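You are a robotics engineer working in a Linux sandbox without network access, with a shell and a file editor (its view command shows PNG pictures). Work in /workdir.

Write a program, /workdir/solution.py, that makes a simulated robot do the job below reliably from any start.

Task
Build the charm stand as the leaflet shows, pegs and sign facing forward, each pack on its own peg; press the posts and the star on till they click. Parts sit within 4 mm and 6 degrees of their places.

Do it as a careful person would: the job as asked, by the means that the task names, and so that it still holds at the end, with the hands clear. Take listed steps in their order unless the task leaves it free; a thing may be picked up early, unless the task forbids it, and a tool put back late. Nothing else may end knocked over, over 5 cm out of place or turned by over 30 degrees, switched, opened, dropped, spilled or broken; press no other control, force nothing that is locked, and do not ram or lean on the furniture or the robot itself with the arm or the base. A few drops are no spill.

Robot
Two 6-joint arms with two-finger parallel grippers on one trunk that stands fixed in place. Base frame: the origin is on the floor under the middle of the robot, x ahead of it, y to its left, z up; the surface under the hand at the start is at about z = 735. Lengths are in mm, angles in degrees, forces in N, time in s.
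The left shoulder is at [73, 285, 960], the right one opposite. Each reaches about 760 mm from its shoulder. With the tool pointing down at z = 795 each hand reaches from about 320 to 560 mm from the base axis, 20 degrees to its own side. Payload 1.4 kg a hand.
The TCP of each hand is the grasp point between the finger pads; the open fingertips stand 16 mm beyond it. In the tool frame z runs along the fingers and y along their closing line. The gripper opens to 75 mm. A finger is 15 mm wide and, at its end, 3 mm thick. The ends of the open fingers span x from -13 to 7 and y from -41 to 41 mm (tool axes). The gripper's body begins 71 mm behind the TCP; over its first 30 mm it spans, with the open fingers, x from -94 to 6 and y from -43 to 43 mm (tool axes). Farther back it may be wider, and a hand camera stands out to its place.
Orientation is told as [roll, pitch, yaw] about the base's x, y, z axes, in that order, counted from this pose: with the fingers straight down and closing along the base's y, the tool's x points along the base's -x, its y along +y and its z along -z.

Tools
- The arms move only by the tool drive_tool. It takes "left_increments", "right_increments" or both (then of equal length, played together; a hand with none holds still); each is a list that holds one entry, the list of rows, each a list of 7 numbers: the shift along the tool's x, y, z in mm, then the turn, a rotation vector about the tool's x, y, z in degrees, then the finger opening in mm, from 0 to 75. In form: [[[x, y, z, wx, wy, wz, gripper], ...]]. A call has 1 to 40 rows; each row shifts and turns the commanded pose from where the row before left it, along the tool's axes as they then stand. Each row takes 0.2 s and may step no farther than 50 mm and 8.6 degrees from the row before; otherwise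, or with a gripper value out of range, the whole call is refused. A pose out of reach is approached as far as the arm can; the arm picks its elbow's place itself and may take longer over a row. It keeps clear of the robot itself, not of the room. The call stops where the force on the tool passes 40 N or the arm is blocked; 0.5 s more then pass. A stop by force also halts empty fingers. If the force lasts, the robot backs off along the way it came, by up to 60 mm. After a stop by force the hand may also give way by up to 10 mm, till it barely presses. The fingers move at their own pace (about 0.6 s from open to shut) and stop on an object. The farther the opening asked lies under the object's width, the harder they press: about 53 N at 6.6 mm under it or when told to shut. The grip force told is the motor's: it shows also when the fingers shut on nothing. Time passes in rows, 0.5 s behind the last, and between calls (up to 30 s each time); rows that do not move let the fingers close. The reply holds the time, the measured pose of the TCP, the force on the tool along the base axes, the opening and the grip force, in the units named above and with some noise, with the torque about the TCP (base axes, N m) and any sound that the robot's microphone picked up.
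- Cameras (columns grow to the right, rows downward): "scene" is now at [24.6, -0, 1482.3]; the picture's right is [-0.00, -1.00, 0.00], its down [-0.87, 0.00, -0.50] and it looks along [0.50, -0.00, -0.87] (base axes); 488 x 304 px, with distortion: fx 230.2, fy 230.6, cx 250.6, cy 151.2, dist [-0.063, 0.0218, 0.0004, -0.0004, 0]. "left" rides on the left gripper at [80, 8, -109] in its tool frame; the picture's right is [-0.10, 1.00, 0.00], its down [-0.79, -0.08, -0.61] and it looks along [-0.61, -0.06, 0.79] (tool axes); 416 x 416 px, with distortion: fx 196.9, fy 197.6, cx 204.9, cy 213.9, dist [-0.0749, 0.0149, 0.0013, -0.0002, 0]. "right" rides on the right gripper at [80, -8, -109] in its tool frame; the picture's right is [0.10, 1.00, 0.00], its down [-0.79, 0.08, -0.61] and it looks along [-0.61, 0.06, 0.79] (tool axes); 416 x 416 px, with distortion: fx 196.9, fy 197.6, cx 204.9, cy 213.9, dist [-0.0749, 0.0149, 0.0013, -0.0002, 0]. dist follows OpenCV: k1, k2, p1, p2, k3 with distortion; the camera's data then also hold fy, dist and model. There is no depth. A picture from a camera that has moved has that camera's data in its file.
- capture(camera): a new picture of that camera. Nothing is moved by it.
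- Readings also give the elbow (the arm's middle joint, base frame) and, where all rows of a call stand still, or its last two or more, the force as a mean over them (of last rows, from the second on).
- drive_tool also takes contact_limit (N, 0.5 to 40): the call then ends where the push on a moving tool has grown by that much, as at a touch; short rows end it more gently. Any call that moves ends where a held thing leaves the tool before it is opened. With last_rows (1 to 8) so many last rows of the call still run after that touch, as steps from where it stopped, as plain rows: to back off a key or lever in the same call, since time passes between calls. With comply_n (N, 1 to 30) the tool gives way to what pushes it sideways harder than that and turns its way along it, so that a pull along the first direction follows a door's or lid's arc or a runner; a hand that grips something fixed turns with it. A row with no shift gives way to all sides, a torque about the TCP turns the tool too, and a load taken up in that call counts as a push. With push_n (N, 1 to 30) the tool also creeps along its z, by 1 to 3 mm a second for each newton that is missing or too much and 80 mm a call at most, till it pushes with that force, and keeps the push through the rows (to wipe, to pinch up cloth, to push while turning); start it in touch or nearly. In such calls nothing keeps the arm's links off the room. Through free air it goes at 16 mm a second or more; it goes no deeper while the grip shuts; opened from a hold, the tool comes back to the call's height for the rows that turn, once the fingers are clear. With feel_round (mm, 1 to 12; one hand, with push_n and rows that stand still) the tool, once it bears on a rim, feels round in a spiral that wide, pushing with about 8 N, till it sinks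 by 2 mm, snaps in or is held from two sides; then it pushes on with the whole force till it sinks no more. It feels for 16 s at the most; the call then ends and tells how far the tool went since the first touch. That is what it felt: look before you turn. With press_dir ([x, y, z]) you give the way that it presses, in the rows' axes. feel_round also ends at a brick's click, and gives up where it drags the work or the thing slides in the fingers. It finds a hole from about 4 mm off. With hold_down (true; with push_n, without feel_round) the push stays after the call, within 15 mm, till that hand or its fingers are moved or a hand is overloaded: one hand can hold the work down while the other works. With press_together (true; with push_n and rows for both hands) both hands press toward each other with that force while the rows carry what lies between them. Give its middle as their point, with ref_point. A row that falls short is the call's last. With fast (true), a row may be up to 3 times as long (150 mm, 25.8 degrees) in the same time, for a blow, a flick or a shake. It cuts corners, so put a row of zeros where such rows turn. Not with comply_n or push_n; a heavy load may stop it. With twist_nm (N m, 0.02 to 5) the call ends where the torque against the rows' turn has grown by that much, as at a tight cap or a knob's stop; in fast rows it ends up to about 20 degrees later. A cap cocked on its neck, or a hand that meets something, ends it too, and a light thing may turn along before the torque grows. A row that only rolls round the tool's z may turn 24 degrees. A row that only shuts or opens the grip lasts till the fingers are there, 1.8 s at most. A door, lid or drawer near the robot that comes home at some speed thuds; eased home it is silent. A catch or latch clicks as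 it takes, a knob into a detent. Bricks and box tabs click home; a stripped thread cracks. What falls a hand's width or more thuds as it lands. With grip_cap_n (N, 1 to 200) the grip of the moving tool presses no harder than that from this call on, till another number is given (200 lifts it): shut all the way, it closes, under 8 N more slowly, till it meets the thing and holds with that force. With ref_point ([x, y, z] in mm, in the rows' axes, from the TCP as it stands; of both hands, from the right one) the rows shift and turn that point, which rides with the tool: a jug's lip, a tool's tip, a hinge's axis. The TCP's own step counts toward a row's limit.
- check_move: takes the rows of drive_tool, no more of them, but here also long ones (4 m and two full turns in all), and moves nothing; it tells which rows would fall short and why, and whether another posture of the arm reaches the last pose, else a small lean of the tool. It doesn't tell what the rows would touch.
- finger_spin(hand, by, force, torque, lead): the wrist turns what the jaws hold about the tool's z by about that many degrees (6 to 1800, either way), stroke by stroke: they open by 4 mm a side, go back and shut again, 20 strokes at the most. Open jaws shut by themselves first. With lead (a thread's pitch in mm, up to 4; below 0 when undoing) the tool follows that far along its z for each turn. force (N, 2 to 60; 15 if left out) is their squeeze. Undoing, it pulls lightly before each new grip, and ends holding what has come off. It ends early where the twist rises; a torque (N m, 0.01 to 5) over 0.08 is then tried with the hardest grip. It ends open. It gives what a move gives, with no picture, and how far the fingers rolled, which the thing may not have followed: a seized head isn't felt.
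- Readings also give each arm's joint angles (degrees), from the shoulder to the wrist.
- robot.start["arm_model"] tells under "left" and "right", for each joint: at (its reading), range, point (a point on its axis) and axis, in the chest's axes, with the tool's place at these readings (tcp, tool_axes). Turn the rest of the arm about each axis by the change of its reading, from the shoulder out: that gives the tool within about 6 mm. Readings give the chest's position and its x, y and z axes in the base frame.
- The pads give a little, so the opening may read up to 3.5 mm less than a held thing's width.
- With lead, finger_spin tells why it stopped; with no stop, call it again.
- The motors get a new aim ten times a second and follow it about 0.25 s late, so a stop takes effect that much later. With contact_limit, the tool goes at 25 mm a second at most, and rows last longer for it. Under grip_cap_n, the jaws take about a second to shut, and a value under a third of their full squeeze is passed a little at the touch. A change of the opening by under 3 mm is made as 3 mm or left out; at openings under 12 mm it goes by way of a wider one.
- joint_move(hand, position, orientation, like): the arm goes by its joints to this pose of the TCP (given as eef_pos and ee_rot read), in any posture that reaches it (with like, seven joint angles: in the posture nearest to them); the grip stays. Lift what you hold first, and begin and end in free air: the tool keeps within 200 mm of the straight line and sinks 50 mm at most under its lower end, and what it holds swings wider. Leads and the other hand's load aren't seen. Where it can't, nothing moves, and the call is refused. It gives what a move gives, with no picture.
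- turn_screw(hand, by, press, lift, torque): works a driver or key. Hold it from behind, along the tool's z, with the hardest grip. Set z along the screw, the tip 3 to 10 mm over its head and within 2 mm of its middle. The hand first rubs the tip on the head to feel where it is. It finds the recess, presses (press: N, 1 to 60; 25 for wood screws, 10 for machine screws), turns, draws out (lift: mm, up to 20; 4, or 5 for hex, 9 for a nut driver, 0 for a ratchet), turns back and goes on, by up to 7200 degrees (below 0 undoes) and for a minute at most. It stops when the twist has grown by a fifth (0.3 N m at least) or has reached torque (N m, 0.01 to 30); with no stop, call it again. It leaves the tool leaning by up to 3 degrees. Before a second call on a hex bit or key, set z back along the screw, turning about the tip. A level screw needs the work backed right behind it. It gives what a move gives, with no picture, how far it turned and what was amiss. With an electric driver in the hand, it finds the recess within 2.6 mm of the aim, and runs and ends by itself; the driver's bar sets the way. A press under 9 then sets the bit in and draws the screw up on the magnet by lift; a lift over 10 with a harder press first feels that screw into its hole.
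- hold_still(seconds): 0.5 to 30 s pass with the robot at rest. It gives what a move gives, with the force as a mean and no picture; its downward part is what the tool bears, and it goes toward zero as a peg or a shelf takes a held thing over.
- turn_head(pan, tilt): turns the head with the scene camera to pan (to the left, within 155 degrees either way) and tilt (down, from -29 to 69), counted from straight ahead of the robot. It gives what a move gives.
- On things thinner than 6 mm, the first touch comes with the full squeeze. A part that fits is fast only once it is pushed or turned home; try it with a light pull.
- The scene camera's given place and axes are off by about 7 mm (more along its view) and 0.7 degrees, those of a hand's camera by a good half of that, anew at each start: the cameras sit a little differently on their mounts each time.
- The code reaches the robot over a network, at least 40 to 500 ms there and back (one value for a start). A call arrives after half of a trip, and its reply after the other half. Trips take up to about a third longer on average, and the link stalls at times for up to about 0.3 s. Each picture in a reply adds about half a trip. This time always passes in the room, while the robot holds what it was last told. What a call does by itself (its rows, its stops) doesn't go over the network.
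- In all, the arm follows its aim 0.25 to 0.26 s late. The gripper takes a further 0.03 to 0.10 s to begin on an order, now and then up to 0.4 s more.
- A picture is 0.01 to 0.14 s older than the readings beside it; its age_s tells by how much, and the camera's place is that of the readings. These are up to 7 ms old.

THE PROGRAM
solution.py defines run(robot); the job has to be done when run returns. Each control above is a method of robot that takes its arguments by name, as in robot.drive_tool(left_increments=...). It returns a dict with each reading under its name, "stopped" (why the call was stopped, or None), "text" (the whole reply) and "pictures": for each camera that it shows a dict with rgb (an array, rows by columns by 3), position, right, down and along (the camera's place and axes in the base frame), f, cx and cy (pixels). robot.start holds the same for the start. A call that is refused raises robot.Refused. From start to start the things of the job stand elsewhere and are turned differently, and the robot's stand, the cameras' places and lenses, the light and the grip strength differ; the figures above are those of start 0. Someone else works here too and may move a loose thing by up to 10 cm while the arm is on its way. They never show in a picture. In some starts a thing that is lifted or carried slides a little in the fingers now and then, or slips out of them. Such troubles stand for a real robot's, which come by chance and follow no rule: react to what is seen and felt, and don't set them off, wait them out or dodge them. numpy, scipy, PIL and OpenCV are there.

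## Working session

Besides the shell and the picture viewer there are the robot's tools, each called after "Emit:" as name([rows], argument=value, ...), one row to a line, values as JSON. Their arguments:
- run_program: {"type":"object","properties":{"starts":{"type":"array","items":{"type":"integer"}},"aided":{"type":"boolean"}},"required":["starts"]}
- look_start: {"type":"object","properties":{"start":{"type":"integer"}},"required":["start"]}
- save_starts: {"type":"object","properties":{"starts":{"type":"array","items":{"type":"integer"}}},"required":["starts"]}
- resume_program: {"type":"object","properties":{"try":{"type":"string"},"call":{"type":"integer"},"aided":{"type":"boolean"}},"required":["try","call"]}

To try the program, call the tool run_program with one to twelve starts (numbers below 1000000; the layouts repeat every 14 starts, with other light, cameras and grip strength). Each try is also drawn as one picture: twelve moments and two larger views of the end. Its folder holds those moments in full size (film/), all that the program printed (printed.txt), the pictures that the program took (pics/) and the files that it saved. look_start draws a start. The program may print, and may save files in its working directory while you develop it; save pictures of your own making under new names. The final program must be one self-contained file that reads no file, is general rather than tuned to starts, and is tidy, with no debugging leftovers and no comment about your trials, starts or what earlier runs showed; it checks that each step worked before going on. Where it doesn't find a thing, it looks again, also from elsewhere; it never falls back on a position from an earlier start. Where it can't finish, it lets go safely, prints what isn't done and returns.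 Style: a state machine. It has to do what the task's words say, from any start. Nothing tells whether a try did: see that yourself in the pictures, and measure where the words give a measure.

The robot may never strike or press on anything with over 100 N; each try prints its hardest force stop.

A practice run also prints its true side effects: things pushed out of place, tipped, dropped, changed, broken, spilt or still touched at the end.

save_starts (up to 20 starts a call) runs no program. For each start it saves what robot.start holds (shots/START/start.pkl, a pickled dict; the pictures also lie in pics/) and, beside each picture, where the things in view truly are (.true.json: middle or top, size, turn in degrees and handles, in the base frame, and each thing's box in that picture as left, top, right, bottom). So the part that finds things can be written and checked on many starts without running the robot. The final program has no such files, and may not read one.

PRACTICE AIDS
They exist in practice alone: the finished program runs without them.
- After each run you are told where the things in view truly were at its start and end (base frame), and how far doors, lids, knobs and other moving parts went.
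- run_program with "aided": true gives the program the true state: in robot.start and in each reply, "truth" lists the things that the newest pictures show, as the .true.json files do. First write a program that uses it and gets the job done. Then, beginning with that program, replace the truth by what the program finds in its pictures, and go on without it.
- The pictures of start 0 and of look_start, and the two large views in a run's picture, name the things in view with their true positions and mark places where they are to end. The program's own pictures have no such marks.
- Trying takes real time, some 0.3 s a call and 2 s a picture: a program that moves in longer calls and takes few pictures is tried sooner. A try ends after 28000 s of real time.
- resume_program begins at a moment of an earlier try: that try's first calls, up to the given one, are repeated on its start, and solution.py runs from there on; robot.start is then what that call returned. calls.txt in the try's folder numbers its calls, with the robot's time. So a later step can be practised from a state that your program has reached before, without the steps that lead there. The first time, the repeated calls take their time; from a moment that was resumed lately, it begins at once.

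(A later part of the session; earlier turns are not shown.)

```bash
cd /workdir; cat src/e_plan.py
```

```text
from d_motion import *  # dev


# ---------------------------------------------------------------- planning

Grip = namedtuple('Grip', 'tool width cost firm', defaults=[True])  # only a firm grip serves for a close fit
# A place where a part is taken or left, the way it comes by, and whether it goes into a close fit there.
Spot = namedtuple('Spot', 'at way obstacles fitted', defaults=[False])
Access = namedtuple('Access', 'hand grip at back opening cost strain')


def grips_round(point, closing, width, best_pitch, cost=0.0, pad=(-3, 0, 5), lowest=None):
    """Grips that close along a line through a point of a part, with the fingers from any side.

    With `lowest`, the fingers come from above and their tips end at that height.
    """
    grips = []
    pitches = np.arange(-180, 180, 7.5) if lowest is None else np.arange(-45, 76, 7.5)
    for y, pitch in itertools.product((closing, -closing), pitches):
        z = turns_about(y, [-pitch])[0] @ (X if y[2] else -Z)
        tool = frame(np.cross(y, z), y, z, point) @ pose(-np.array(pad, float))
        if lowest is not None:
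            tool[2, 3] += lowest - place(tool, [(6.5, 0, 16), (-3.8, 0, 16)])[:, 2].min()
        grips.append(Grip(tool, width, cost + min(abs(pitch - best_pitch), 60) / 30))
    return grips


def nips(middle, half, closing, cost=3.0):
    """Grips with only the fingertips on a box, from any side: for a part that has fallen close to something."""
    grips = grips_round(middle, closing, 2 * np.dot(half, closing), 0, pad=FINGERTIPS)[::2]
    return [Grip(grip.tool @ pose((9 - (half / np.maximum(abs(grip.tool[:3, 2]), 1e-6)).min()) * Z), grip.width, cost)
            for grip in grips]


FINGERTIPS = np.array([1.3, 0, 16])
GRIPS = {
    'post': [grip for closing in (X, Y) for grip in grips_round((0, 0, 42), closing, 22, 25)
             + grips_round((0, 0, 56), closing, 22, 25, 0.5) + grips_round((0, 0, 0), closing, 10, 25, 2, lowest=70)
             + grips_round((0, 0, 54), closing, 22, 25, 1.5, (0, 0, 11))],
    'pack': grips_round((0, 0, 22), Y, 40, 35) + grips_round((0, 0, 32), Y, 40, 35, 0.5)
            + grips_round((-3, 0, 35), Y, 40, 20, 1.2, (0, 0, 11))
            + grips_round((0, 0, 31), X, 18, 20, 1) + grips_round((0, 0, 0), X, 2.6, 20, 2.5, lowest=47)
            + [grip for closing in (X, Y) for grip in nips((0, 0, 21), (9, 20, 21), closing)],
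    'rail': [grip for y in (-33, 33) for grip in grips_round((0, y, 0), X, 22, 30, 0, (0, 0, 10), lowest=3)]
            + grips_round((-5, 33, PEG_HEIGHT), Z, RAIL_TOP, 0, 3, (0, 0, 8))
            + [grip._replace(firm=False) for grip in grips_round((-24, 0, PEG_HEIGHT), Y, 6, 45, 4, (1.3, 0, 14))],
    'sign': [grip for y, cost in ((0, 0), (-30, 1.5), (30, 1.5)) for grip in grips_round((0, y, 21), X, 20, 30, cost)]
            + [grip for closing in turns_about(Z, np.arange(0, 180, 30)) @ Y
               for grip in grips_round((0, 0, 0), closing, 5.4, 55, 3, (3.5, 0, 12), lowest=SIGN_TOP + 1.7)]
            + [grip for y in (-25, 25) for grip in grips_round((0, y, 18), Z, 36, 0, 1, (0, 0, 11))],
    'star': grips_round((0, 0, 0), X, 8, 30, 0, lowest=15) + grips_round((0, 0, 25), Y, 32.4, 30, 0.5)
            + grips_round((0, 0, 26), Y, 32.4, 30, 1.5, (0, 0, 10)) + grips_round((0, 0, 23), X, 8, 30, 1.5, (0, 0, 10))
            + [grip for closing in (X, Y) for grip in grips_round((0, 0, 7), closing, 20, 30, 2, (1, 0, 13))]
            + [grip for side in (-1, 0, 1) for grip in grips_round(
                (0, 3 * side, 13.4 if side else 19.2), unit(Z + side * Y), 38, 0, 3, (1, 0, 13))[::2]],
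}
GRIPS = {kind: [grip for grip in grips
                if gap(gripper_body('left', grip.width + 8), grip.tool, BODIES[kind], np.eye(4), 2) > 1]
         for kind, grips in GRIPS.items()}
BULGES = np.array([(90, 0, -118), (40, 0, -120), (-44, 0, -166), (-44, 0, -225),
                   *itertools.product((6, -44, -94), (-44, 44), [-80])])  # of the hand, in the tool's frame
SYMMETRIES = {'post': [90 * Z, 180 * Z, 270 * Z], 'pack': [180 * Z], 'star': [180 * Z], 'rail': [180 * X]}
MOVE_COST = 2.5
PARKED = {hand: pose((230, 480 * side, 970)) @ FINGERS_DOWN for hand, side in SIDES.items()}
LIFT = 30 * Z
OVER_ALL = POST_TOP + 12  # what travels this high passes over any loose part, seen or not


def lookalikes(part, at):
    """The poses in which a part looks the same as in this one."""
    middle = part.body.centre[2] * Z
    return [at] + [at @ pose(middle, turn) @ pose(-middle) for turn in SYMMETRIES.get(part.kind, [])]


def alike(part, at):
    """The poses that serve as well as this one. A part keeps its front and top as long as they are known."""
    return lookalikes(part, at) if part.kind == 'post' or part.fallen else [at]


class Planner:
    """Finds grips, places to set a part down, and ways for the arms that touch nothing."""

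    def __init__(self, belief):
        self.belief = belief
        self.failures = []

    def obstacles(self, *without):
        return [(part.body, self.belief.where(part)) for part in self.belief.known()
                if part not in without] + [(PLATFORM, np.eye(4))]

    def arm_obstacles(self, hand):
        belief = self.belief
        return [(gripper_body(hand, belief.opening[hand]), belief.where(hand)),
                (belief.links(hand, 45).done(), np.eye(4))]

    def room(self, hand, tools):
        return joint_room(self.belief.joints_for(hand, tools, rough=True))

    def clearance(self, hand, tools, opening, obstacles, enough=15.0):
        """The least gap that the gripper and the forearm leave to the obstacles."""
        gripper = gripper_body(hand, opening)
        joints = self.belief.joints_for(hand, tools, rough=True)
        bones = self.belief.bones(hand, joints).swapaxes(0, 1)
        forearm = np.r_[np.linspace(bones[2], bones[3], 6), bones[4:]].reshape(-1, 3)
        least = gap(gripper, forward(hand, joints).tool, TRUNKS[hand], np.eye(4), enough)
        for body, at in obstacles:
            if least < 0:
                break
            least = min(gap(gripper, tools, body, at, least), body.distance(place(inv(at), forearm)).min() - 50)
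        return least

    @staticmethod
    def headroom(hand, tools):
        """The fingertips' height over the table, or that of the housing and the camera less a margin."""
        corners = gripper_body(hand, 30).corners
        fingers, rest = ((tools[..., 2, :3] @ np.vstack(some).T).min(-1) for some in (corners[:6], corners[6:]))
        return np.minimum(fingers, rest - 5) + tools[..., 2, 3] - TABLE

    def strain(self, hand, tools, fitted=False):
        """A cost for tool poses near the arm's limits or like one that failed; infinite for those out of reach."""
        tools = np.reshape(tools, (-1, 4, 4))
        costs, clear = np.full(len(tools), np.inf), self.headroom(hand, tools) > 2
        if not clear.any():
            return costs
        tools = tools[clear]
        joints = self.belief.joints_for(hand, tools, rough=True)
        room = joint_room(joints)
        cost = np.maximum(12 - room, 0) / 5
        for failed in (tool for name, tool in self.failures if name == hand):
            cost += 1.5 * ((np.linalg.norm(tools[:, :3, 3] - failed[:3, 3], axis=1) < 25)
                           & ((tools[:, :3, :3] * failed[:3, :3]).sum((1, 2)) > 1 + 2 * np.cos(12 * DEG)))
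        if fitted:
            # The soft wrist pushes along the line from itself to the fingers, and a straight elbow steps coarsely.
            push = unit(tools[:, :3, 3] - self.belief.posture(hand, joints).points[:, 3])
            cost += 12 * (1 + push[:, 2]) + np.maximum(1 / np.sin(np.clip(joints[:, 2] - 14, 5, 90) * DEG) - 1.4, 0)
        costs[clear] = np.where(room > 2, cost, np.inf)
        return costs

    def access(self, hand, part, grip, spot):
        """How a grip on a part can be taken or given up at a spot; None if it can't."""
        tool = spot.at @ grip.tool
        carried = line(tool, pose(spot.way) @ tool, 15)
        strain = self.strain(hand, tool, spot.fitted)[0]
        if np.isinf(strain) or self.room(hand, carried).min() < 1 or spot.fitted and not grip.firm:
            return None
        loaded = self.clearance(hand, carried, grip.width, spot.obstacles)
        if loaded < 3:
            return None
        best = None
        for spare, (along, up) in itertools.product((20, 12, 8), ((40, 15), (0, 45), (45, 0))):
            back, opening = up * Z - along * tool[:3, 2], min(grip.width + spare, 75)
            empty = line(tool, pose(back) @ tool, 12)
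            if self.room(hand, empty).min() < 1 or gap(gripper_body(hand, opening), empty, part.body, spot.at, 2) < 1:
                continue
            free = min(loaded, self.clearance(hand, empty, opening, spot.obstacles, loaded))
            cost = grip.cost + strain + max(10 - free, 0) / 3 + (20 - spare) ** 2 / 100
            if free >= 2.5 and (best is None or cost < best.cost):
                best = Access(hand, grip, spot.at, back, opening, cost, strain)
                if free >= min(loaded, 10):
                    break
        return best

    def candidates(self, grips, spot):
        """The cost of each of a part's grips for each hand, judged by reach alone."""
        tools, costs = spot.at @ np.array([grip.tool for grip in grips]), np.array([grip.cost for grip in grips])
        return np.array([costs + self.strain(hand, tools, spot.fitted) for hand in SIDES])

    def accesses(self, part, spots, most):
        """The best few ways to hold a part at any of these spots."""
        found = []
        for spot, hand, grip in cheapest(np.array([self.candidates(GRIPS[part.kind], spot) for spot in spots]), 300):
            access = self.access(list(SIDES)[hand], part, GRIPS[part.kind][grip], spots[spot])
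            if access and len(found := found + [access]) == most:
                break
        return sorted(found, key=lambda access: access.cost)

    def direct(self, part, start, goal):
        """The best pair of accesses that takes a part from one spot to another in one grip."""
        grips, goals = GRIPS[part.kind], [goal._replace(at=at) for at in alike(part, goal.at)]
        costs = self.candidates(grips, start) + np.array([self.candidates(grips, spot) for spot in goals])
        best, least = None, np.inf
        for spot, hand, grip in cheapest(costs, 150):
            if costs[spot, hand, grip] >= least - 0.3:
                break
            hand, grip = list(SIDES)[hand], grips[grip]
            take = self.access(hand, part, grip, start)
            leave = take and self.access(hand, part, grip, goals[spot])
            if leave and take.cost + leave.cost < least:
                best, least = (take, leave), take.cost + leave.cost
        return best

    def poke(self, point):
        """The hand, and its turn, that can best press down on a point with its shut fingers."""
        turns = np.array([pose(turn=yaw * Z) @ pose(turn=-pitch * Y) @ FINGERS_DOWN
                          for yaw in range(-90, 91, 15) for pitch in range(5, 51, 5)])
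        tools = pose(point + 10 * Z) @ turns @ pose(-FINGERTIPS)
        for hand, index in cheapest(np.array([self.strain(hand, tools, True) for hand in SIDES]), 60):
            hand, way = list(SIDES)[hand], line(tools[index], pose(LIFT) @ tools[index])
            if self.room(hand, way).min() > 1 and self.clearance(hand, way, 0, self.obstacles()) > 4:
                return hand, turns[index]
        return None

    def tug(self, part, toward):
        """Two accesses for drawing a part toward a point in a grip that may sit askew on it; None if there are none."""
        body, at, obstacles = part.body, self.belief.where(part), self.obstacles(part)
        shifts = [shift for length in (80, 40) for shift in turns_about(Z, range(0, 360, 20)) @ X * length + 3 * Z
                  if min(gap(body, line(at, pose(shift) @ at, 5)[1:], *obstacle, 0) for obstacle in obstacles) > -2]
        shifts = sorted(shifts, key=lambda shift: np.linalg.norm(place(at, body.centre) + shift - toward))[:6]
        skews = [(pose(10 * Z, (a, 0, b)) @ pose(-10 * Z), np.hypot(a, b))
                 for a, b in itertools.product(range(-24, 25, 12), repeat=2)]
        grips = [Grip(grip.tool @ skew, grip.width + angle / 5, grip.cost / 2 + angle / 10)
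                 for grip in GRIPS[part.kind] for skew, angle in skews if angle < 30]
        for hand, index in cheapest(self.candidates(grips, Spot(at, LIFT, obstacles)), 2500):
            hand, grip = list(SIDES)[hand], grips[index]
            if self.clearance(hand, (at @ grip.tool)[None], grip.width + 8, obstacles, 3) < 3:
                continue
            for shift in shifts:
                take = self.access(hand, part, grip, Spot(at, shift, obstacles))
                leave = take and self.access(hand, part, grip, Spot(pose(shift) @ at, Z, obstacles))
                if leave:
                    return take, leave
        return None

    def free_places(self, part, obstacles):
        """Poses on the bare table, with a cost for being crowded or far off. Only a fallen part may lie on its side."""
        body, near = part.body, self.belief.where(part)[:3, 3]
        yaws = range(0, 360, 20) if part.fallen or part.kind == 'post' else range(-60, 61, 20)
        rests = [pose(turn=yaw * Z) for yaw in yaws]
        if part.fallen:
            rests += [pose(turn=yaw * Z) @ body.resting(turn)
                      for turn in TOPPLES[part.kind][:2] for yaw in range(0, 360, 30)]
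        step = 30 if body.radius > 100 else 45
        places = np.array([pose((x, y, TABLE)) @ rest for x in range(240, 620, step) for y in range(-495, 496, step)
                           for rest in rests])
        points = place(places, body.rims[::len(body.rims) // 50])
        room = np.full(len(places), 60.0)
        for other, at in obstacles:
            close = other.distance(place(inv(at) @ places, body.centre)) < body.radius + 60
            if close.any():
                room[close] = np.minimum(room[close], other.distance(place(inv(at), points[close])).min(1))
        cost = (60 - room) / 25 + np.linalg.norm(places[:, :3, 3] - near, axis=1) / 200
        return places[room > 18], cost[room > 18]

    def over_table(self, hand, grip, places, skylines):
        """For each skyline, the cost of a grip at each place; infinite where the hand's bulges would meet it."""
        tools = places @ grip.tool
        costs = np.tile(np.float32(grip.cost + self.strain(hand, tools)), (len(skylines), 1))
        reached = np.isfinite(costs[0])
        bulges = place(tools[reached], BULGES)
        columns, rows = np.moveaxis(cells(bulges), -1, 0)
        costs[:, reached] += np.where((skylines[:, rows, columns] > bulges[..., 2] - 15).any(-1), np.inf, 0)
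        return costs

    def relay(self, part, start, goal, later, held=None):
        """The first move on the cheapest way to a goal that sets the part down on the table in between.

        Returns its two accesses and the whole way's cost. `later` is what will stand about when the part
        is taken again, and `held` the access by which it is in the hand already. Every hold is first judged
        by reach alone; those on the cheapest way are then checked in full, till that way stands.
        """
        places, crowding = self.free_places(part, [*start.obstacles, *later])
        if not len(places):
            return None
        holds = [(hand, grip) for hand in SIDES for grip in GRIPS[part.kind]] + ([held[:2]] if held else [])
        ends = [start] + [goal._replace(at=at) for at in alike(part, goal.at)] if goal else [start]
        spots = ends + [Spot(at, LIFT, among) for among in (start.obstacles, later) for at in places]
        skylines = np.array([skyline(among) for among in (start.obstacles, later)])
        puts, takes = np.stack([self.over_table(hand, grip, places, skylines) for hand, grip in holds], -1)
        costs = np.vstack([np.resize(self.candidates(GRIPS[part.kind], spot), len(holds)) for spot in ends]
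                          + [puts + crowding[:, None], takes], dtype=np.float32)
        checked = {}
        if held:
            costs[:len(ends), -1] = costs[-len(places):, -1] = costs[0] = np.inf
            costs[0, -1], checked[0, len(holds) - 1] = 0, held
        best, least = None, np.inf
        for attempt in range(250):
            way = cheapest_way(costs, len(ends))
            if way is None or least < sum(costs[link] for link in way) + MOVE_COST * (len(way) // 2) + attempt / 25:
                break
            for spot, hold in sorted(way):
                if (spot, hold) not in checked:
                    access = checked[spot, hold] = self.access(holds[hold][0], part, holds[hold][1], spots[spot])
                    if not access:
                        costs[:, hold] += 0.2
                        costs[spot] += 0.2 * (spot >= len(ends))
                    costs[spot, hold] += access.cost - holds[hold][1].cost - access.strain if access else np.inf
                if not checked[spot, hold]:
                    break
            total = sum(costs[link] for link in way) + MOVE_COST * (len(way) // 2)
            if total < least:
                best, least = (checked[way[0]], checked[way[1]], total - MOVE_COST), total
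        return best

    def route(self, hand, goal, opening, shunned=()):
        """Joint waypoints to a tool pose, lifted and drawn in as far as it takes to pass clear.

        What the hand holds also keeps away from the `shunned` poses.
        """
        belief = self.belief
        held = [part for part in belief.known() if part.carrier == hand]
        obstacles = self.obstacles(*held) + self.arm_obstacles(other_hand(hand))

        def height(tools):
            return min([self.headroom(hand, tools).min()]
                       + [place(tools @ part.local, part.body.rims[::7])[..., 2].min() - TABLE for part in held])

        def free(tools):
            return min(self.clearance(hand, tools, opening, obstacles, 25), height(tools) + 8,
                       *(gap(part.body, tools @ part.local, body, at, 25) for part in held for body, at in obstacles),
                       *(np.linalg.norm((tools @ part.local - at)[:, :3, 3], axis=1).min() - 4
                         for part in held for at in shunned))

        def detours(tool):
            """Joint paths out from a pose that are no tighter than the pose itself, with their lengths."""
            inward = unit(((60, 300 * SIDES[hand], 0) - tool[:3, 3]) * (1, 1, 0))
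            ways = [(0, belief.joints_for(hand, tool))]
            for up, back in itertools.product((0, 30, 60, 100, 150, 220), (0, 50, 110)):
                tools = line(tool, pose(up * Z + back * inward) @ tool, 12)
                if up + back and self.room(hand, tools[1:]).min() > 1 and free(tools[1:]) > tightest:
                    ways.append((np.hypot(up, 1.5 * back), belief.joints_for(hand, tools)))
            return ways

        def swept(first, last):
            return belief.posture(hand, refined(np.array([first, last]))).tool

        start = belief.where(hand)
        tightest = min(free(start[None]), free(goal[None]), 15) - 1.5
        outs, backs = detours(start), detours(goal)
        best, widest = None, 0
        for (_, out), (_, back) in sorted(itertools.product(outs, backs), key=lambda pair: pair[0][0] + pair[1][0]):
            tools = swept(out[-1], back[-1])
            away = np.minimum(*(np.linalg.norm((tools - end)[:, :2, 3], axis=1) for end in (start, goal))) > 35
            width = max(height(tools[away]) - OVER_ALL + 20, 8) if away.any() else 25
            if width > widest and away.any():
                width = min(width, free(tools[away]))
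            if width > widest and (away.all() or free(tools[~away]) > tightest):
                best, widest = np.r_[out[1:], back[::-1]], width
                if width >= 20:
                    break
        for margin in (16, 8):
            if widest < margin - 3:
                found = self.ramble(*([path for _, path in ways] for ways in (outs, backs)),
                                    lambda first, last: free(swept(first, last)) > margin)
                best, widest = (best, widest) if found is None else (found, margin)
        if widest < 4:
            raise Setback(f'no clear way for the {hand} arm')
        return best

    def ramble(self, outs, backs, clear):
        """Joins two sets of joint paths by growing them toward random postures; None if they don't meet."""
        ends = np.array([path[-1] for path in outs + backs])
        low, high = np.maximum(ends.min(0) - 15, JOINT_LOW + 4), np.minimum(ends.max(0) + 15, JOINT_HIGH - 4)
        vias = self.belief.random.uniform(low, high, (120, 6))
        for via in sorted(vias, key=lambda via: sum(np.linalg.norm(via - paths[0][-1]) for paths in (outs, backs))):
            nearest = [min(paths, key=lambda path: np.linalg.norm(path[-1] - via)) for paths in (outs, backs)]
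            reached = [clear(via, via) and clear(path[-1], via) for path in nearest]
            if all(reached):
                return np.r_[nearest[0][1:], [via], nearest[1][::-1]]
            for paths, path, grown in zip((outs, backs), nearest, reached):
                paths += [np.r_[path, [via]]] * bool(grown)
        return None


def cells(points):
    return np.clip(np.int32(points[..., :2] / 10 + (0, 75)), 0, 149)


def skyline(obstacles):
    """The obstacles' heights, in cells of a centimetre."""
    heights = np.zeros((150, 150), np.float32)
    pieces = [place(at, corners) for body, at in obstacles for corners in body.corners]
    for points in sorted(pieces, key=lambda points: points[:, 2].max()):
        cv2.fillConvexPoly(heights, cv2.convexHull(cells(points)), points[:, 2].max())
    return cv2.dilate(heights, np.ones((3, 3)))


def cheapest(costs, most):
    """Indices of the lowest finite costs, in order."""
    order = np.argsort(costs, axis=None)[:most]
    return zip(*np.unravel_index(order[np.isfinite(costs.ravel()[order])], costs.shape))


def cheapest_way(costs, ends):
    """The cheapest chain of (spot, hold) from the start over places on the table to a goal, or None.

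    The rows of `costs` are the start and the goals (`ends` in all), the places to put down at,
    and the same places to take from.
    """
    puts, takes = np.split(costs[ends:], 2)
    onward = costs[1:ends].min(0) if ends > 1 else np.zeros(costs.shape[1], costs.dtype)
    stages, best, least = [], None, np.inf
    while len(stages) < 4 and least > (len(stages) + 1) * (MOVE_COST + 2):
        again = takes + onward
        down = puts + again.min(1, keepdims=True) + MOVE_COST
        stages.insert(0, (down, again))
        onward = down.min(0)
        if (costs[0] + onward).min() < least:
            best, least = ((costs[0] + onward).argmin(), list(stages)), (costs[0] + onward).min()
    if best is None:
        return None
    way = [(0, best[0])]
    for down, again in best[1]:
        stop = down[:, way[-1][1]].argmin()
        way += [(ends + stop, way[-1][1]), (ends + len(puts) + stop, again[stop].argmin())]
    return way + [(1 + costs[1:ends, way[-1][1]].argmin(), way[-1][1])] if ends > 1 else way
```

```bash
cd /workdir; sed -n 1,450p src/f_job.py
```

```text
from e_plan import *  # dev


# ---------------------------------------------------------------- the stand

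Seat = namedtuple('Seat', 'kind colour tier y')
PACK_ROWS = ('red', 'yellow', 'blue'), ('pink', 'purple', 'green')
STEPS = [step for tier, row in enumerate(PACK_ROWS) for step in (
    [Seat('post', 'wood', tier, y) for y in (STUD_APART, -STUD_APART)],
    [Seat('rail', 'white', tier, 0)],
    [Seat('pack', colour, tier, y) for colour, y in zip(row, (PEG_APART, 0, -PEG_APART))])]
STEPS += [[Seat('sign', 'teal', 1, 0)], [Seat('star', 'gold', 1, 0)]]
SEATS = [seat for step in STEPS for seat in step]

PACK_FORWARD, PACK_DROP = 30.5, HOLE_TOP - PEG_RADIUS * 2 ** 0.5 - PEG_HEIGHT
PACK_SQUEEZE = 20  # N; the full grip would crush a pack
PACK_LIFT = 3.8  # this high over its hanging place, a pack has the peg in the middle of its hole

# How a part goes on: how far it slides, the points that have to meet and how closely,
# how well it then sits, and how far off it may stay if it doesn't go home.
Joint = namedtuple('Joint', 'depth points within play slack')
HOLES = np.array([(0, STUD_APART, 0), (0, -STUD_APART, 0)])
BASE, EYE = np.zeros((1, 3)), np.array([(PACK_DROP + PEG_HEIGHT - PACK_LIFT) * Z])
JOINTS = {'post': Joint(14, BASE, 0.8, spread(0.15, 0.1), spread((0.4, 0.4, 3), (2, 2, 0.5))),
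          'rail': Joint(28, HOLES, 0.8, spread(0.4, (0.1, 2, 0.15)), spread((0.3, 0.3, 6), (3, 3, 0.1))),
          'pack': Joint(-PEG_TIP - PACK_FORWARD, EYE, 1.5, spread(1.5, 1.5), spread((5, 1, 1), (3, 3, 5))),
          'sign': Joint(14, HOLES, 0.8, spread(0.4, (0.1, 1, 0.15)), spread((0.3, 0.3, 6), (3, 3, 0.1))),
          'star': Joint(8, BASE, 0.5, spread(0.3, (0.3, 0.3, 2)), spread((0.3, 0.3, 3), (3, 3, 6)))}
SNAPPED = {'post': (0.15, 0.1), 'star': (0.8, 2)}  # how closely the parts that click then sit
TOPS = {'post': POST_TOP, 'sign': SIGN_TOP, 'star': 38.5}

FACING_YAWS = {'foot': range(-40, 41, 8), 'leaflet': range(-30, 31, 6), 'sign': range(-88, 89, 8),
               'rail': range(-88, 89, 8), 'pack': range(-90, 90, 15), 'post': range(-45, 45, 15),
               'star': range(-30, 31, 30)}
# Views of a place: whether by the nearer hand, and that hand's pitch and yaw.
VIEWS = [(True, 20, -20), (True, 30, -85), (False, 30, -50), (True, 55, 0), (True, 5, 40), (False, 45, 0)]
SWEEP = [np.array((x, y, TABLE)) for x in (380, 580) for y in (0, -200, 200, -420, 420)]


def seat_on_foot(seat):
    """A part's place on the finished stand, in the foot's frame."""
    rail = FOOT_TOP + seat.tier * (POST_SHOULDER + RAIL_TOP) + POST_SHOULDER
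    z = {'post': rail - POST_SHOULDER, 'rail': rail, 'pack': rail - PACK_DROP, 'sign': rail + RAIL_TOP,
         'star': rail + RAIL_TOP + SIGN_TOP}[seat.kind]
    return pose((STUD_BACK - PACK_FORWARD * (seat.kind == 'pack'), seat.y, z))


def on_table(points):
    return (points[:, 0] > 150) & (points[:, 0] < 900) & (abs(points[:, 1]) < 660)


def around(middle):
    return lambda points: on_table(points) & (np.linalg.norm((points - middle)[:, :2], axis=1) < 170)


def takes(seat, part):
    return (seat.kind, seat.colour) == (part.kind, part.colour)


def last_step(part):
    return max(index for index, step in enumerate(STEPS) if any(takes(seat, part) for seat in step))


def describe(seat):
    side = {1: 'left ', 0: '', -1: 'right '}[int(np.sign(seat.y))]
    name = {'pack': f'{seat.colour} pack', 'sign': 'sign', 'star': 'star'}
    return name.get(seat.kind, f'{("lower", "upper")[seat.tier]} {side}{seat.kind}')


# ---------------------------------------------------------------- the job

Move = namedtuple('Move', 'part seat take leave')
MOST_SETBACKS, MOST_MOVES, MOST_PECKS = 30, 80, 14
KEEP_OUT = 130  # other parts this near may hinder a hand


class Job:
    """The state machine: each state is a method that returns the next one."""

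    def __init__(self, robot):
        self.robot = robot
        self.foot = Part('foot', 'wood or white')  # glare may bleach it
        order = ['sign', 'rail', 'pack', 'post', 'star']
        self.parts = [self.foot, Part('leaflet', 'white')] + sorted(
            (Part(seat.kind, seat.colour) for seat in SEATS), key=lambda part: order.index(part.kind))
        self.belief = Belief(self.parts)
        self.planner = Planner(self.belief)
        self.sounds = Sounds()
        self.arms = {}
        for hand in SIDES:
            self.arms[hand] = Arm(robot, self.belief, hand, self.sounds, self.arms)
        self.move = self.escape = self.helper = None
        self.within_reach = set()
        self.setbacks = self.moves = self.tries = 0
        self.clicks_before = 0  # how many parts had clicked when the held one was taken
        self.mends = Counter()
        self.free = 0.0  # what the working arm seems to bear when it touches nothing

    @property
    def built(self):
        return {part.seat: part for part in self.parts if part.seat}

    @property
    def arm(self):
        return self.arms[self.move.take.hand]

    def step(self):
        """The number of the first step that isn't done."""
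        return next((index for index, step in enumerate(STEPS) if not set(step) <= set(self.built)), len(STEPS))

    def missing(self):
        return [part for part in self.parts if part.local is None and part.kind != 'leaflet']

    def unclicked(self):
        """Whether a post or the star on the stand has not clicked, or has popped out since."""
        return self.sounds.clicks < sum(seat.kind in SNAPPED for seat in self.built)

    def clicked(self):
        """Whether the part of this move has clicked home; it must not be pulled at then."""
        part, seat, _, _ = self.move
        return (seat and part.kind in SNAPPED and self.sounds.clicks > self.clicks_before
                and apart(self.belief.where(part), self.goal(seat))[0] < 12)

    def undermined(self):
        """Whether something that was built has popped out or gone since the held part was taken."""
        return self.sounds.clicks < self.clicks_before or self.move.seat not in STEPS[self.step()]

    # -- looking

    def slid(self, part, shift, turn):
        """Says for `look` that a part may have slid and turned on the table by that much."""
        return {part: level_doubt(part, self.belief.where(part), shift, turn)} if part.local is not None else {}

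    def pushed(self):
        """By how much the loose stand may have been pushed since it was last seen."""
        return self.slid(self.foot, 10, 4)

    def look(self, camera, jumps=None, fingers=False):
        """Takes a picture and follows the parts in it; one that has left its place is sought near by, or lost."""
        belief, jumps = self.belief, jumps or {}
        reply = self.robot.capture(camera=camera)
        self.sounds.hear(reply)
        picture = belief.prepare(reply['pictures'][camera], camera)
        note_before(self, picture, jumps)  # dev
        if fingers:
            belief.fit_fingers(picture)
        belief.track_all(picture, jumps)
        note_picture(self, picture)  # dev
        for part in belief.known():
            if self.gone(part, picture, part in jumps) or belief.doubled(part):
                if part is self.foot:
                    self.seek(picture, part, around(belief.middle(part)))
                elif part.fallen or not self.seek(picture, part, around(belief.middle(part)), 0.75):
                    self.lose(part)
        return picture

    def gone(self, part, picture, watched):
        """Whether a part that can fall or be moved fails to show where it should."""
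        sight = (self.belief.middle(part) - picture.pose[:3, 3]) @ self.belief.where(part)[:3, :3]
        fit, far = part.fit, np.linalg.norm(sight) > 450
        if fit is None or fit.share < (0.3 if part is self.foot else 0.6) or far and picture.camera != 'scene':
            return False
        if part.seat and abs(unit(sight)[0]) < 0.3:  # from the side, what is on the stand lies all in one line
            return False
        outlined = far and part.seat and fit.edges > 0.55  # from afar, the wood behind it spoils a part's colour
        shows = part.plain(fit) or outlined or convincing(fit) and (far or part.carrier is not None)
        part.misses = 0 if shows else part.misses + 1
        shaken = self.sounds.pops and self.unclicked()
        movable = part.carrier is None or part.seat and (part.kind in ('pack', 'star') or shaken)
        return movable and not shows and (watched or fit.colour < 0.12 or part.misses > 2)

    def lose(self, part):
        note('LOST', part)  # dev
        self.belief.forget(part)

    def seek(self, picture, part, inside=on_table, least=0.55):
        """Seeks a part that stands upright on the table, and takes it into the belief if it shows that well."""
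        fit, at = self.belief.find(picture, part, FACING_YAWS[part.kind], inside)
        note('seek', part, fit and (fit.edges, fit.colour, fit.share), at)  # dev
        if not convincing(fit) or fit.edges < least + 0.15 * (part is self.foot):
            return False
        self.belief.put(part, None, at, level_doubt(part, at, 30, 5))
        if part.kind != 'leaflet':
            self.belief.absorb_found(picture, part, fit)
        part.seat, part.fit = None, fit
        self.within_reach = set() if part is self.foot else self.within_reach - {part}
        return True

    def inspect(self, part, target, patience):
        """Looks for a part round a point from one side after another, till the pictures agree on how it lies."""
        belief, pictures, leads, evidence = self.belief, [], [], 0
        for near, pitch, yaw in VIEWS:
            hand = 'left' if (target[1] > 0) == near else 'right'
            if not self.view(hand, target, pitch, yaw * SIDES[hand], 250):
                continue
            pictures.append(self.look(hand))
            if part is self.foot:
                return self.seek(pictures[0], part)
            for leaning in (False, True):
                leads += belief.leads(pictures[-1], part, around(target), leaning)
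            at, fits = belief.locate(part, pictures, leads, [self.goal(seat) for seat in self.open_seats(part)])
            good = [fit for fit in fits if convincing(fit) and part.plain(fit)]
            evidence = sum(fit.share * min(fit.edges / 0.8, 1) ** 3 for fit in good)
            evidence = evidence if any(map(part.certain, fits)) else min(evidence, 0.5)
            note('inspect', part, at is not None and (place(at, part.body.centre), at[2, :3]), evidence, *[fit[2:] for fit in fits])  # dev
            if evidence > 1.4 or evidence < 0.15 and len(pictures) >= patience:
                break
            if evidence > 0.15:
                target = place(at, part.body.centre)
        if evidence > 0.55:
            self.adopt(part, at)
        return evidence > 0.55

    def open_seats(self, part):
        """The seats that wait for such a part, in the steps that have been begun."""
        last = max([self.step()] + [index for index, step in enumerate(STEPS) if set(step) & set(self.built)])
        steps = STEPS[:last + 1] if self.foot.local is not None else []
        return [seat for step in steps for seat in step if takes(seat, part) and seat not in self.built]

    def adopt(self, part, at):
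        """Takes a part that was found anew into the belief, on its seat if it is there."""
        if part.kind == 'sign' and at[:3, 1] @ (Y if part.last is None else part.last[:3, 1]) < 0:
            at = at @ pose(turn=180 * Z)
        if at[2, 2] < 0.95:  # of the poses that look alike, take the one that is nearest to those in TOPPLES
            at = min(lookalikes(part, at), key=lambda at: at[2, :3] @ (2, -1, -4))
        self.belief.put(part, None, at, spread(1.5, 2))
        self.within_reach.discard(part)
        part.fallen = part.fallen or at[2, 2] < 0.95
        for seat, turned in itertools.product(self.open_seats(part), lookalikes(part, at)):
            distance, turn = apart(turned, self.goal(seat))
            if distance < 15 and turn < 20:
                part.local = turned
                self.belief.hand_over(part, self.foot)
                part.seat = seat if self.sits(part, seat) else None

    def slipped(self, shift, turn, aslant):
        """The covariance of a slide and turn of the held part between the pads, and of a smaller one across them."""
        return doubt_along(inv(self.move.part.local), (shift, aslant / 2.4, shift), (aslant, turn, aslant))

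    def find_in_hand(self):
        """Finds the held part in the fingers, where it may have slid, and the stand, which may have been pushed."""
        part, _, take, _ = self.move
        for slip in ((4, 6, 1.2), (12, 25, 4), (8, 12, 12)):
            self.look(take.hand, {part: self.slipped(*slip)} | self.pushed())
            if part.plain(part.fit) and part.fit.edges > 0.65:
                break
        return part.plain(part.fit)

    def look_at_work(self):
        if not self.find_in_hand():
            raise Setback(f'the {self.move.part} does not show in the hand')
        stand = self.foot.fit
        if self.move.seat and stand is not None and stand.share > 0.12 and stand.edges < 0.5:
            raise Setback('the stand is not where it was')
        if self.helper:
            self.look(self.helper, {self.move.part: self.slipped(2.5, 2, 1)})

    def call_helper(self):
        """Brings the other hand's camera to see the work from the side: one camera judges distance poorly."""
        hand = other_hand(self.move.take.hand)
        yaws = [yaw_of(self.arm.tool @ inv(FINGERS_DOWN)) + turn for turn in (-90, 90)]
        target = place(self.target(), JOINTS[self.move.part.kind].points[-(hand == 'right')] + 10 * Z)
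        if not self.helper and self.view(hand, target, 40, min(yaws, key=lambda yaw: abs(yaw + 45 * SIDES[hand])), 240):
            self.helper = hand

    # -- going places

    def go(self, hand, tool, short=0):
        """Takes a hand to a pose, or `short` of it, with the other hand out of the way; tells whether it moved."""
        arm = self.arms[hand]
        if not any(part.carrier == other_hand(hand) for part in self.parts):
            self.park(other_hand(hand))
        catches = [self.goal(seat) for part in self.parts if part.carrier == hand and part.kind in SNAPPED
                   for seat in SEATS if takes(seat, part) and seat not in self.built]
        path = self.planner.route(hand, tool, max(arm.asked, arm.opening), catches)
        if short:
            path = refined(np.vstack([arm.joints, path]))
            far = np.linalg.norm(self.belief.posture(hand, path).tool[:, :3, 3] - tool[:3, 3], axis=1) > short
            path = path[1:np.flatnonzero(np.r_[True, far])[-1]]
        if len(path):
            arm.follow(path)
        return len(path) > 0

    def park(self, hand):
        arm, self.helper = self.arms[hand], None
        if abs(arm.joints - inverse(hand, PARKED[hand])[0]).max() > 12:
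            try:
                path = self.planner.route(hand, PARKED[hand], arm.opening)
            except Setback:
                arm.shift(15 * Z - 40 * arm.tool[:3, 2])
                raise
            arm.follow(path)

    def view(self, hand, target, pitch, yaw, distance=320):
        """Takes a hand to where its camera sees a point past the fingers; tells whether there was such a place."""
        options = sorted(itertools.product((0, 12, -12, 25, 38), (0, 20, -20, 40, -40), (0, 70)),
                         key=lambda option: abs(option[0]) + abs(option[1]) / 2 + option[2] / 5)
        obstacles = self.planner.obstacles()
        if any(part.carrier == other_hand(hand) for part in self.parts):
            obstacles += self.planner.arm_obstacles(other_hand(hand))
        for more_pitch, more_yaw, farther in options:
            turn = pose(target, (yaw + more_yaw) * Z) @ pose(turn=-(pitch + more_pitch) * Y) @ FINGERS_DOWN
            tool = turn @ pose(-CAMERA_MOUNTS[hand][:3, 3] - unit(np.array([-0.3, 0, 0.95])) * (distance + farther))
            if (self.planner.room(hand, tool)[0] > 6 and self.planner.headroom(hand, tool) > OVER_ALL - 20
                    and self.planner.clearance(hand, tool[None], 75, obstacles, 45) >= 45):
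                self.arms[hand].asked = 75
                self.go(hand, tool)
                return True
        return False

    # -- places

    def goal(self, seat):
        """Where a part is to go: by the part that it hangs or sits on, or else by the foot."""
        mate = {'pack': Seat('rail', 'white', seat.tier, 0), 'star': Seat('sign', 'teal', 1, 0)}.get(seat.kind)
        if mate not in self.built:
            return self.belief.where(self.foot) @ seat_on_foot(seat)
        at = self.belief.where(self.built[mate]) @ inv(seat_on_foot(mate)) @ seat_on_foot(seat)
        if seat.kind == 'pack':
            peg = (PACK_DROP + PEG_HEIGHT) * Z
            return pose(place(at, peg) - peg, yaw_of(at) * Z)
        return at

    def way(self, kind):
        """The straight way by which a part leaves its seat."""
        if kind == 'pack':
            return PACK_LIFT * Z - (JOINTS[kind].depth + 20) * self.belief.where(self.foot)[:3, 0]
        return (JOINTS[kind].depth + 18) * Z

    def spot_of(self, part):
        """Where a part is, and the way by which it comes free: off its seat, up, or out from under something."""
        at, obstacles = self.belief.where(part), self.planner.obstacles(part)
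        if part.carrier and any(takes(seat, part) and apart(seat_on_foot(seat), part.local)[0] < 30 for seat in SEATS):
            return Spot(at, self.way(part.kind), obstacles)
        ahead = self.belief.where(self.foot)[:3, 0]
        ways = [LIFT] + [up * Z + along * ahead for up in (8, 1.5) for along in (-70, 60)]

        def room(way):
            return min(gap(part.body, line(at, pose(way) @ at, 6)[1:], body, other, 0) for body, other in obstacles)

        return Spot(at, LIFT if room(LIFT) > -2 else max(ways, key=room), obstacles)

    def hinders(self, part):
        """Whether a loose part lies on the foot, or so near that it is in the way of the building."""
        stand, at = self.belief.where(self.foot), self.belief.where(part)
        members = [(self.foot.body, np.eye(4))] + [(BODIES[seat.kind], seat_on_foot(seat)) for seat in SEATS]
        return any(gap(part.body, at, body, stand @ local, 10) < 6 for body, local in members)

    def spot_for(self, seat, part):
        return Spot(self.goal(seat), self.way(seat.kind), self.planner.obstacles(part), seat.kind != 'pack')

    def stand_at(self, index):
        """What will be on the foot when the step of that number comes."""
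        coming = [seat for step in STEPS[:index] for seat in step if seat not in self.built]
        return ([(part.body, self.belief.where(part)) for part in self.built.values()]
                + [(BODIES[seat.kind], self.belief.where(self.foot) @ seat_on_foot(seat)) for seat in coming])

    def obstacles_at(self, index, part):
        """All that will stand round a part when the step of that number comes."""
        used = [other for other in self.belief.known() if other.seat or other.loose and last_step(other) < index]
        return self.planner.obstacles(part, *used) + self.stand_at(index)

    def target(self):
        """The held part's goal as it is now believed, turned as the move has it."""
        part, seat, _, leave = self.move
        return min(alike(part, self.goal(seat)), key=lambda at: apart(at, leave.at)[1]) if seat else leave.at

    def tool_for(self, offset):
        return pose(offset) @ self.target() @ inv(self.move.part.local)

    def misfit(self):
        """From the held part's goal to the part, at each point where they have to meet."""
        part = self.move.part
        points = JOINTS[part.kind].points
        return place(self.belief.where(part), points) - place(self.target(), points)

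    # -- choosing a move

    def shut_in(self, part):
        """Whether the growing stand will keep the hands from a part, or be hindered by it."""
        def easy(take):
            tool = take.at @ take.grip.tool
            way = line(tool, pose(take.back + LIFT) @ tool)
            return take.cost < 5 and self.planner.clearance(take.hand, way, take.opening, stand) > 14

        if part not in self.within_reach:
            near = gap(part.body, self.belief.where(part), self.foot.body, self.belief.where(self.foot), 150) < 150
            spot = self.spot_of(part)._replace(obstacles=self.obstacles_at(last_step(part), part))
            stand = self.stand_at(last_step(part))
            if near and (self.hinders(part) or not any(map(easy, self.planner.accesses(part, [spot], 8)))):
                return True
            self.within_reach.add(part)
        return False

    def relay(self, part, index, held=None, avoiding=()):
        """A move that sets a part down where it can be taken on to its seat in the step of that number."""
        seat = next(seat for seat in STEPS[index] + SEATS if takes(seat, part) and seat not in self.built)
        start, later = self.spot_of(part), self.obstacles_at(index, part)
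        for goal in [self.spot_for(seat, part)._replace(obstacles=later)] + [None] * bool(held or avoiding):
            plan = self.planner.relay(part, start, goal, [*later, *avoiding], held)
            if plan:
                return Move(part, None, *plan[:2]), plan[2]
        return None

    def rescues(self, pairs, index):
        """Moves that bring out parts of later steps while the stand is still low."""
        wanted = {part for _, part in pairs}
        for part in self.belief.known():
            if part.loose and last_step(part) > index and part not in wanted and self.shut_in(part):
                pair = [(next(seat for seat in STEPS[last_step(part)] if takes(seat, part)), part)]
                helps = itertools.chain(self.clearings(pair, index), self.tugs(pair, index))
                yield self.relay(part, last_step(part)) or next(filter(None, helps), None)

    def urgent(self, part, index):
        return part.carrier or part.fallen or self.hinders(part) or last_step(part) > index and self.shut_in(part)

    def seatings(self, pairs, index):
        """Moves that take a part to its seat; if all of those are awkward, also moves that set one down first."""
        pairs = [(seat, part) for seat, part in pairs if not self.blocked(seat, part)]
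        options = []
        for seat, part in pairs:
            plan = self.planner.direct(part, self.spot_of(part), self.spot_for(seat, part))
            if plan:
                options.append((Move(part, seat, *plan), plan[0].cost + plan[1].cost))
        if min((cost for _, cost in options), default=np.inf) > MOVE_COST + 3:
            options += [self.relay(part, index) for _, part in pairs]
        return options

    def blocked(self, seat, part):
        """Whether another loose part lies where this one has to pass onto its seat."""
        way = line(self.goal(seat), pose(self.way(seat.kind)) @ self.goal(seat))
        return any(gap(part.body, way, other.body, self.belief.where(other), 5) < 1
                   for other in self.belief.known() if other.loose and other is not part)

    def clearings(self, pairs, index):
        """Moves that take away the nearest of the loose parts round a part or its seat, if those hinder it."""
        belief = self.belief
        for seat, part in pairs:
            spot = self.spot_for(seat, part)
            if not self.blocked(seat, part) and self.planner.accesses(part, [spot], 1):
                spot = self.spot_of(part)
            middle = place(spot.at, part.body.centre)
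            ranges = {other: other.body.distance(place(inv(belief.where(other)), middle))
                      for other in belief.known() if other.loose and other is not part}
            near = sorted((other for other in ranges if ranges[other] < KEEP_OUT), key=ranges.get)
            if near and self.planner.accesses(part, [spot._replace(obstacles=self.planner.obstacles(part, *near))], 1):
                zone = Body().block(circle(KEEP_OUT), -250, 100).done(), pose(middle)
                yield next(filter(None, (self.relay(other, last_step(other), avoiding=[zone]) for other in near)), None)

    def tugs(self, pairs, index):
```

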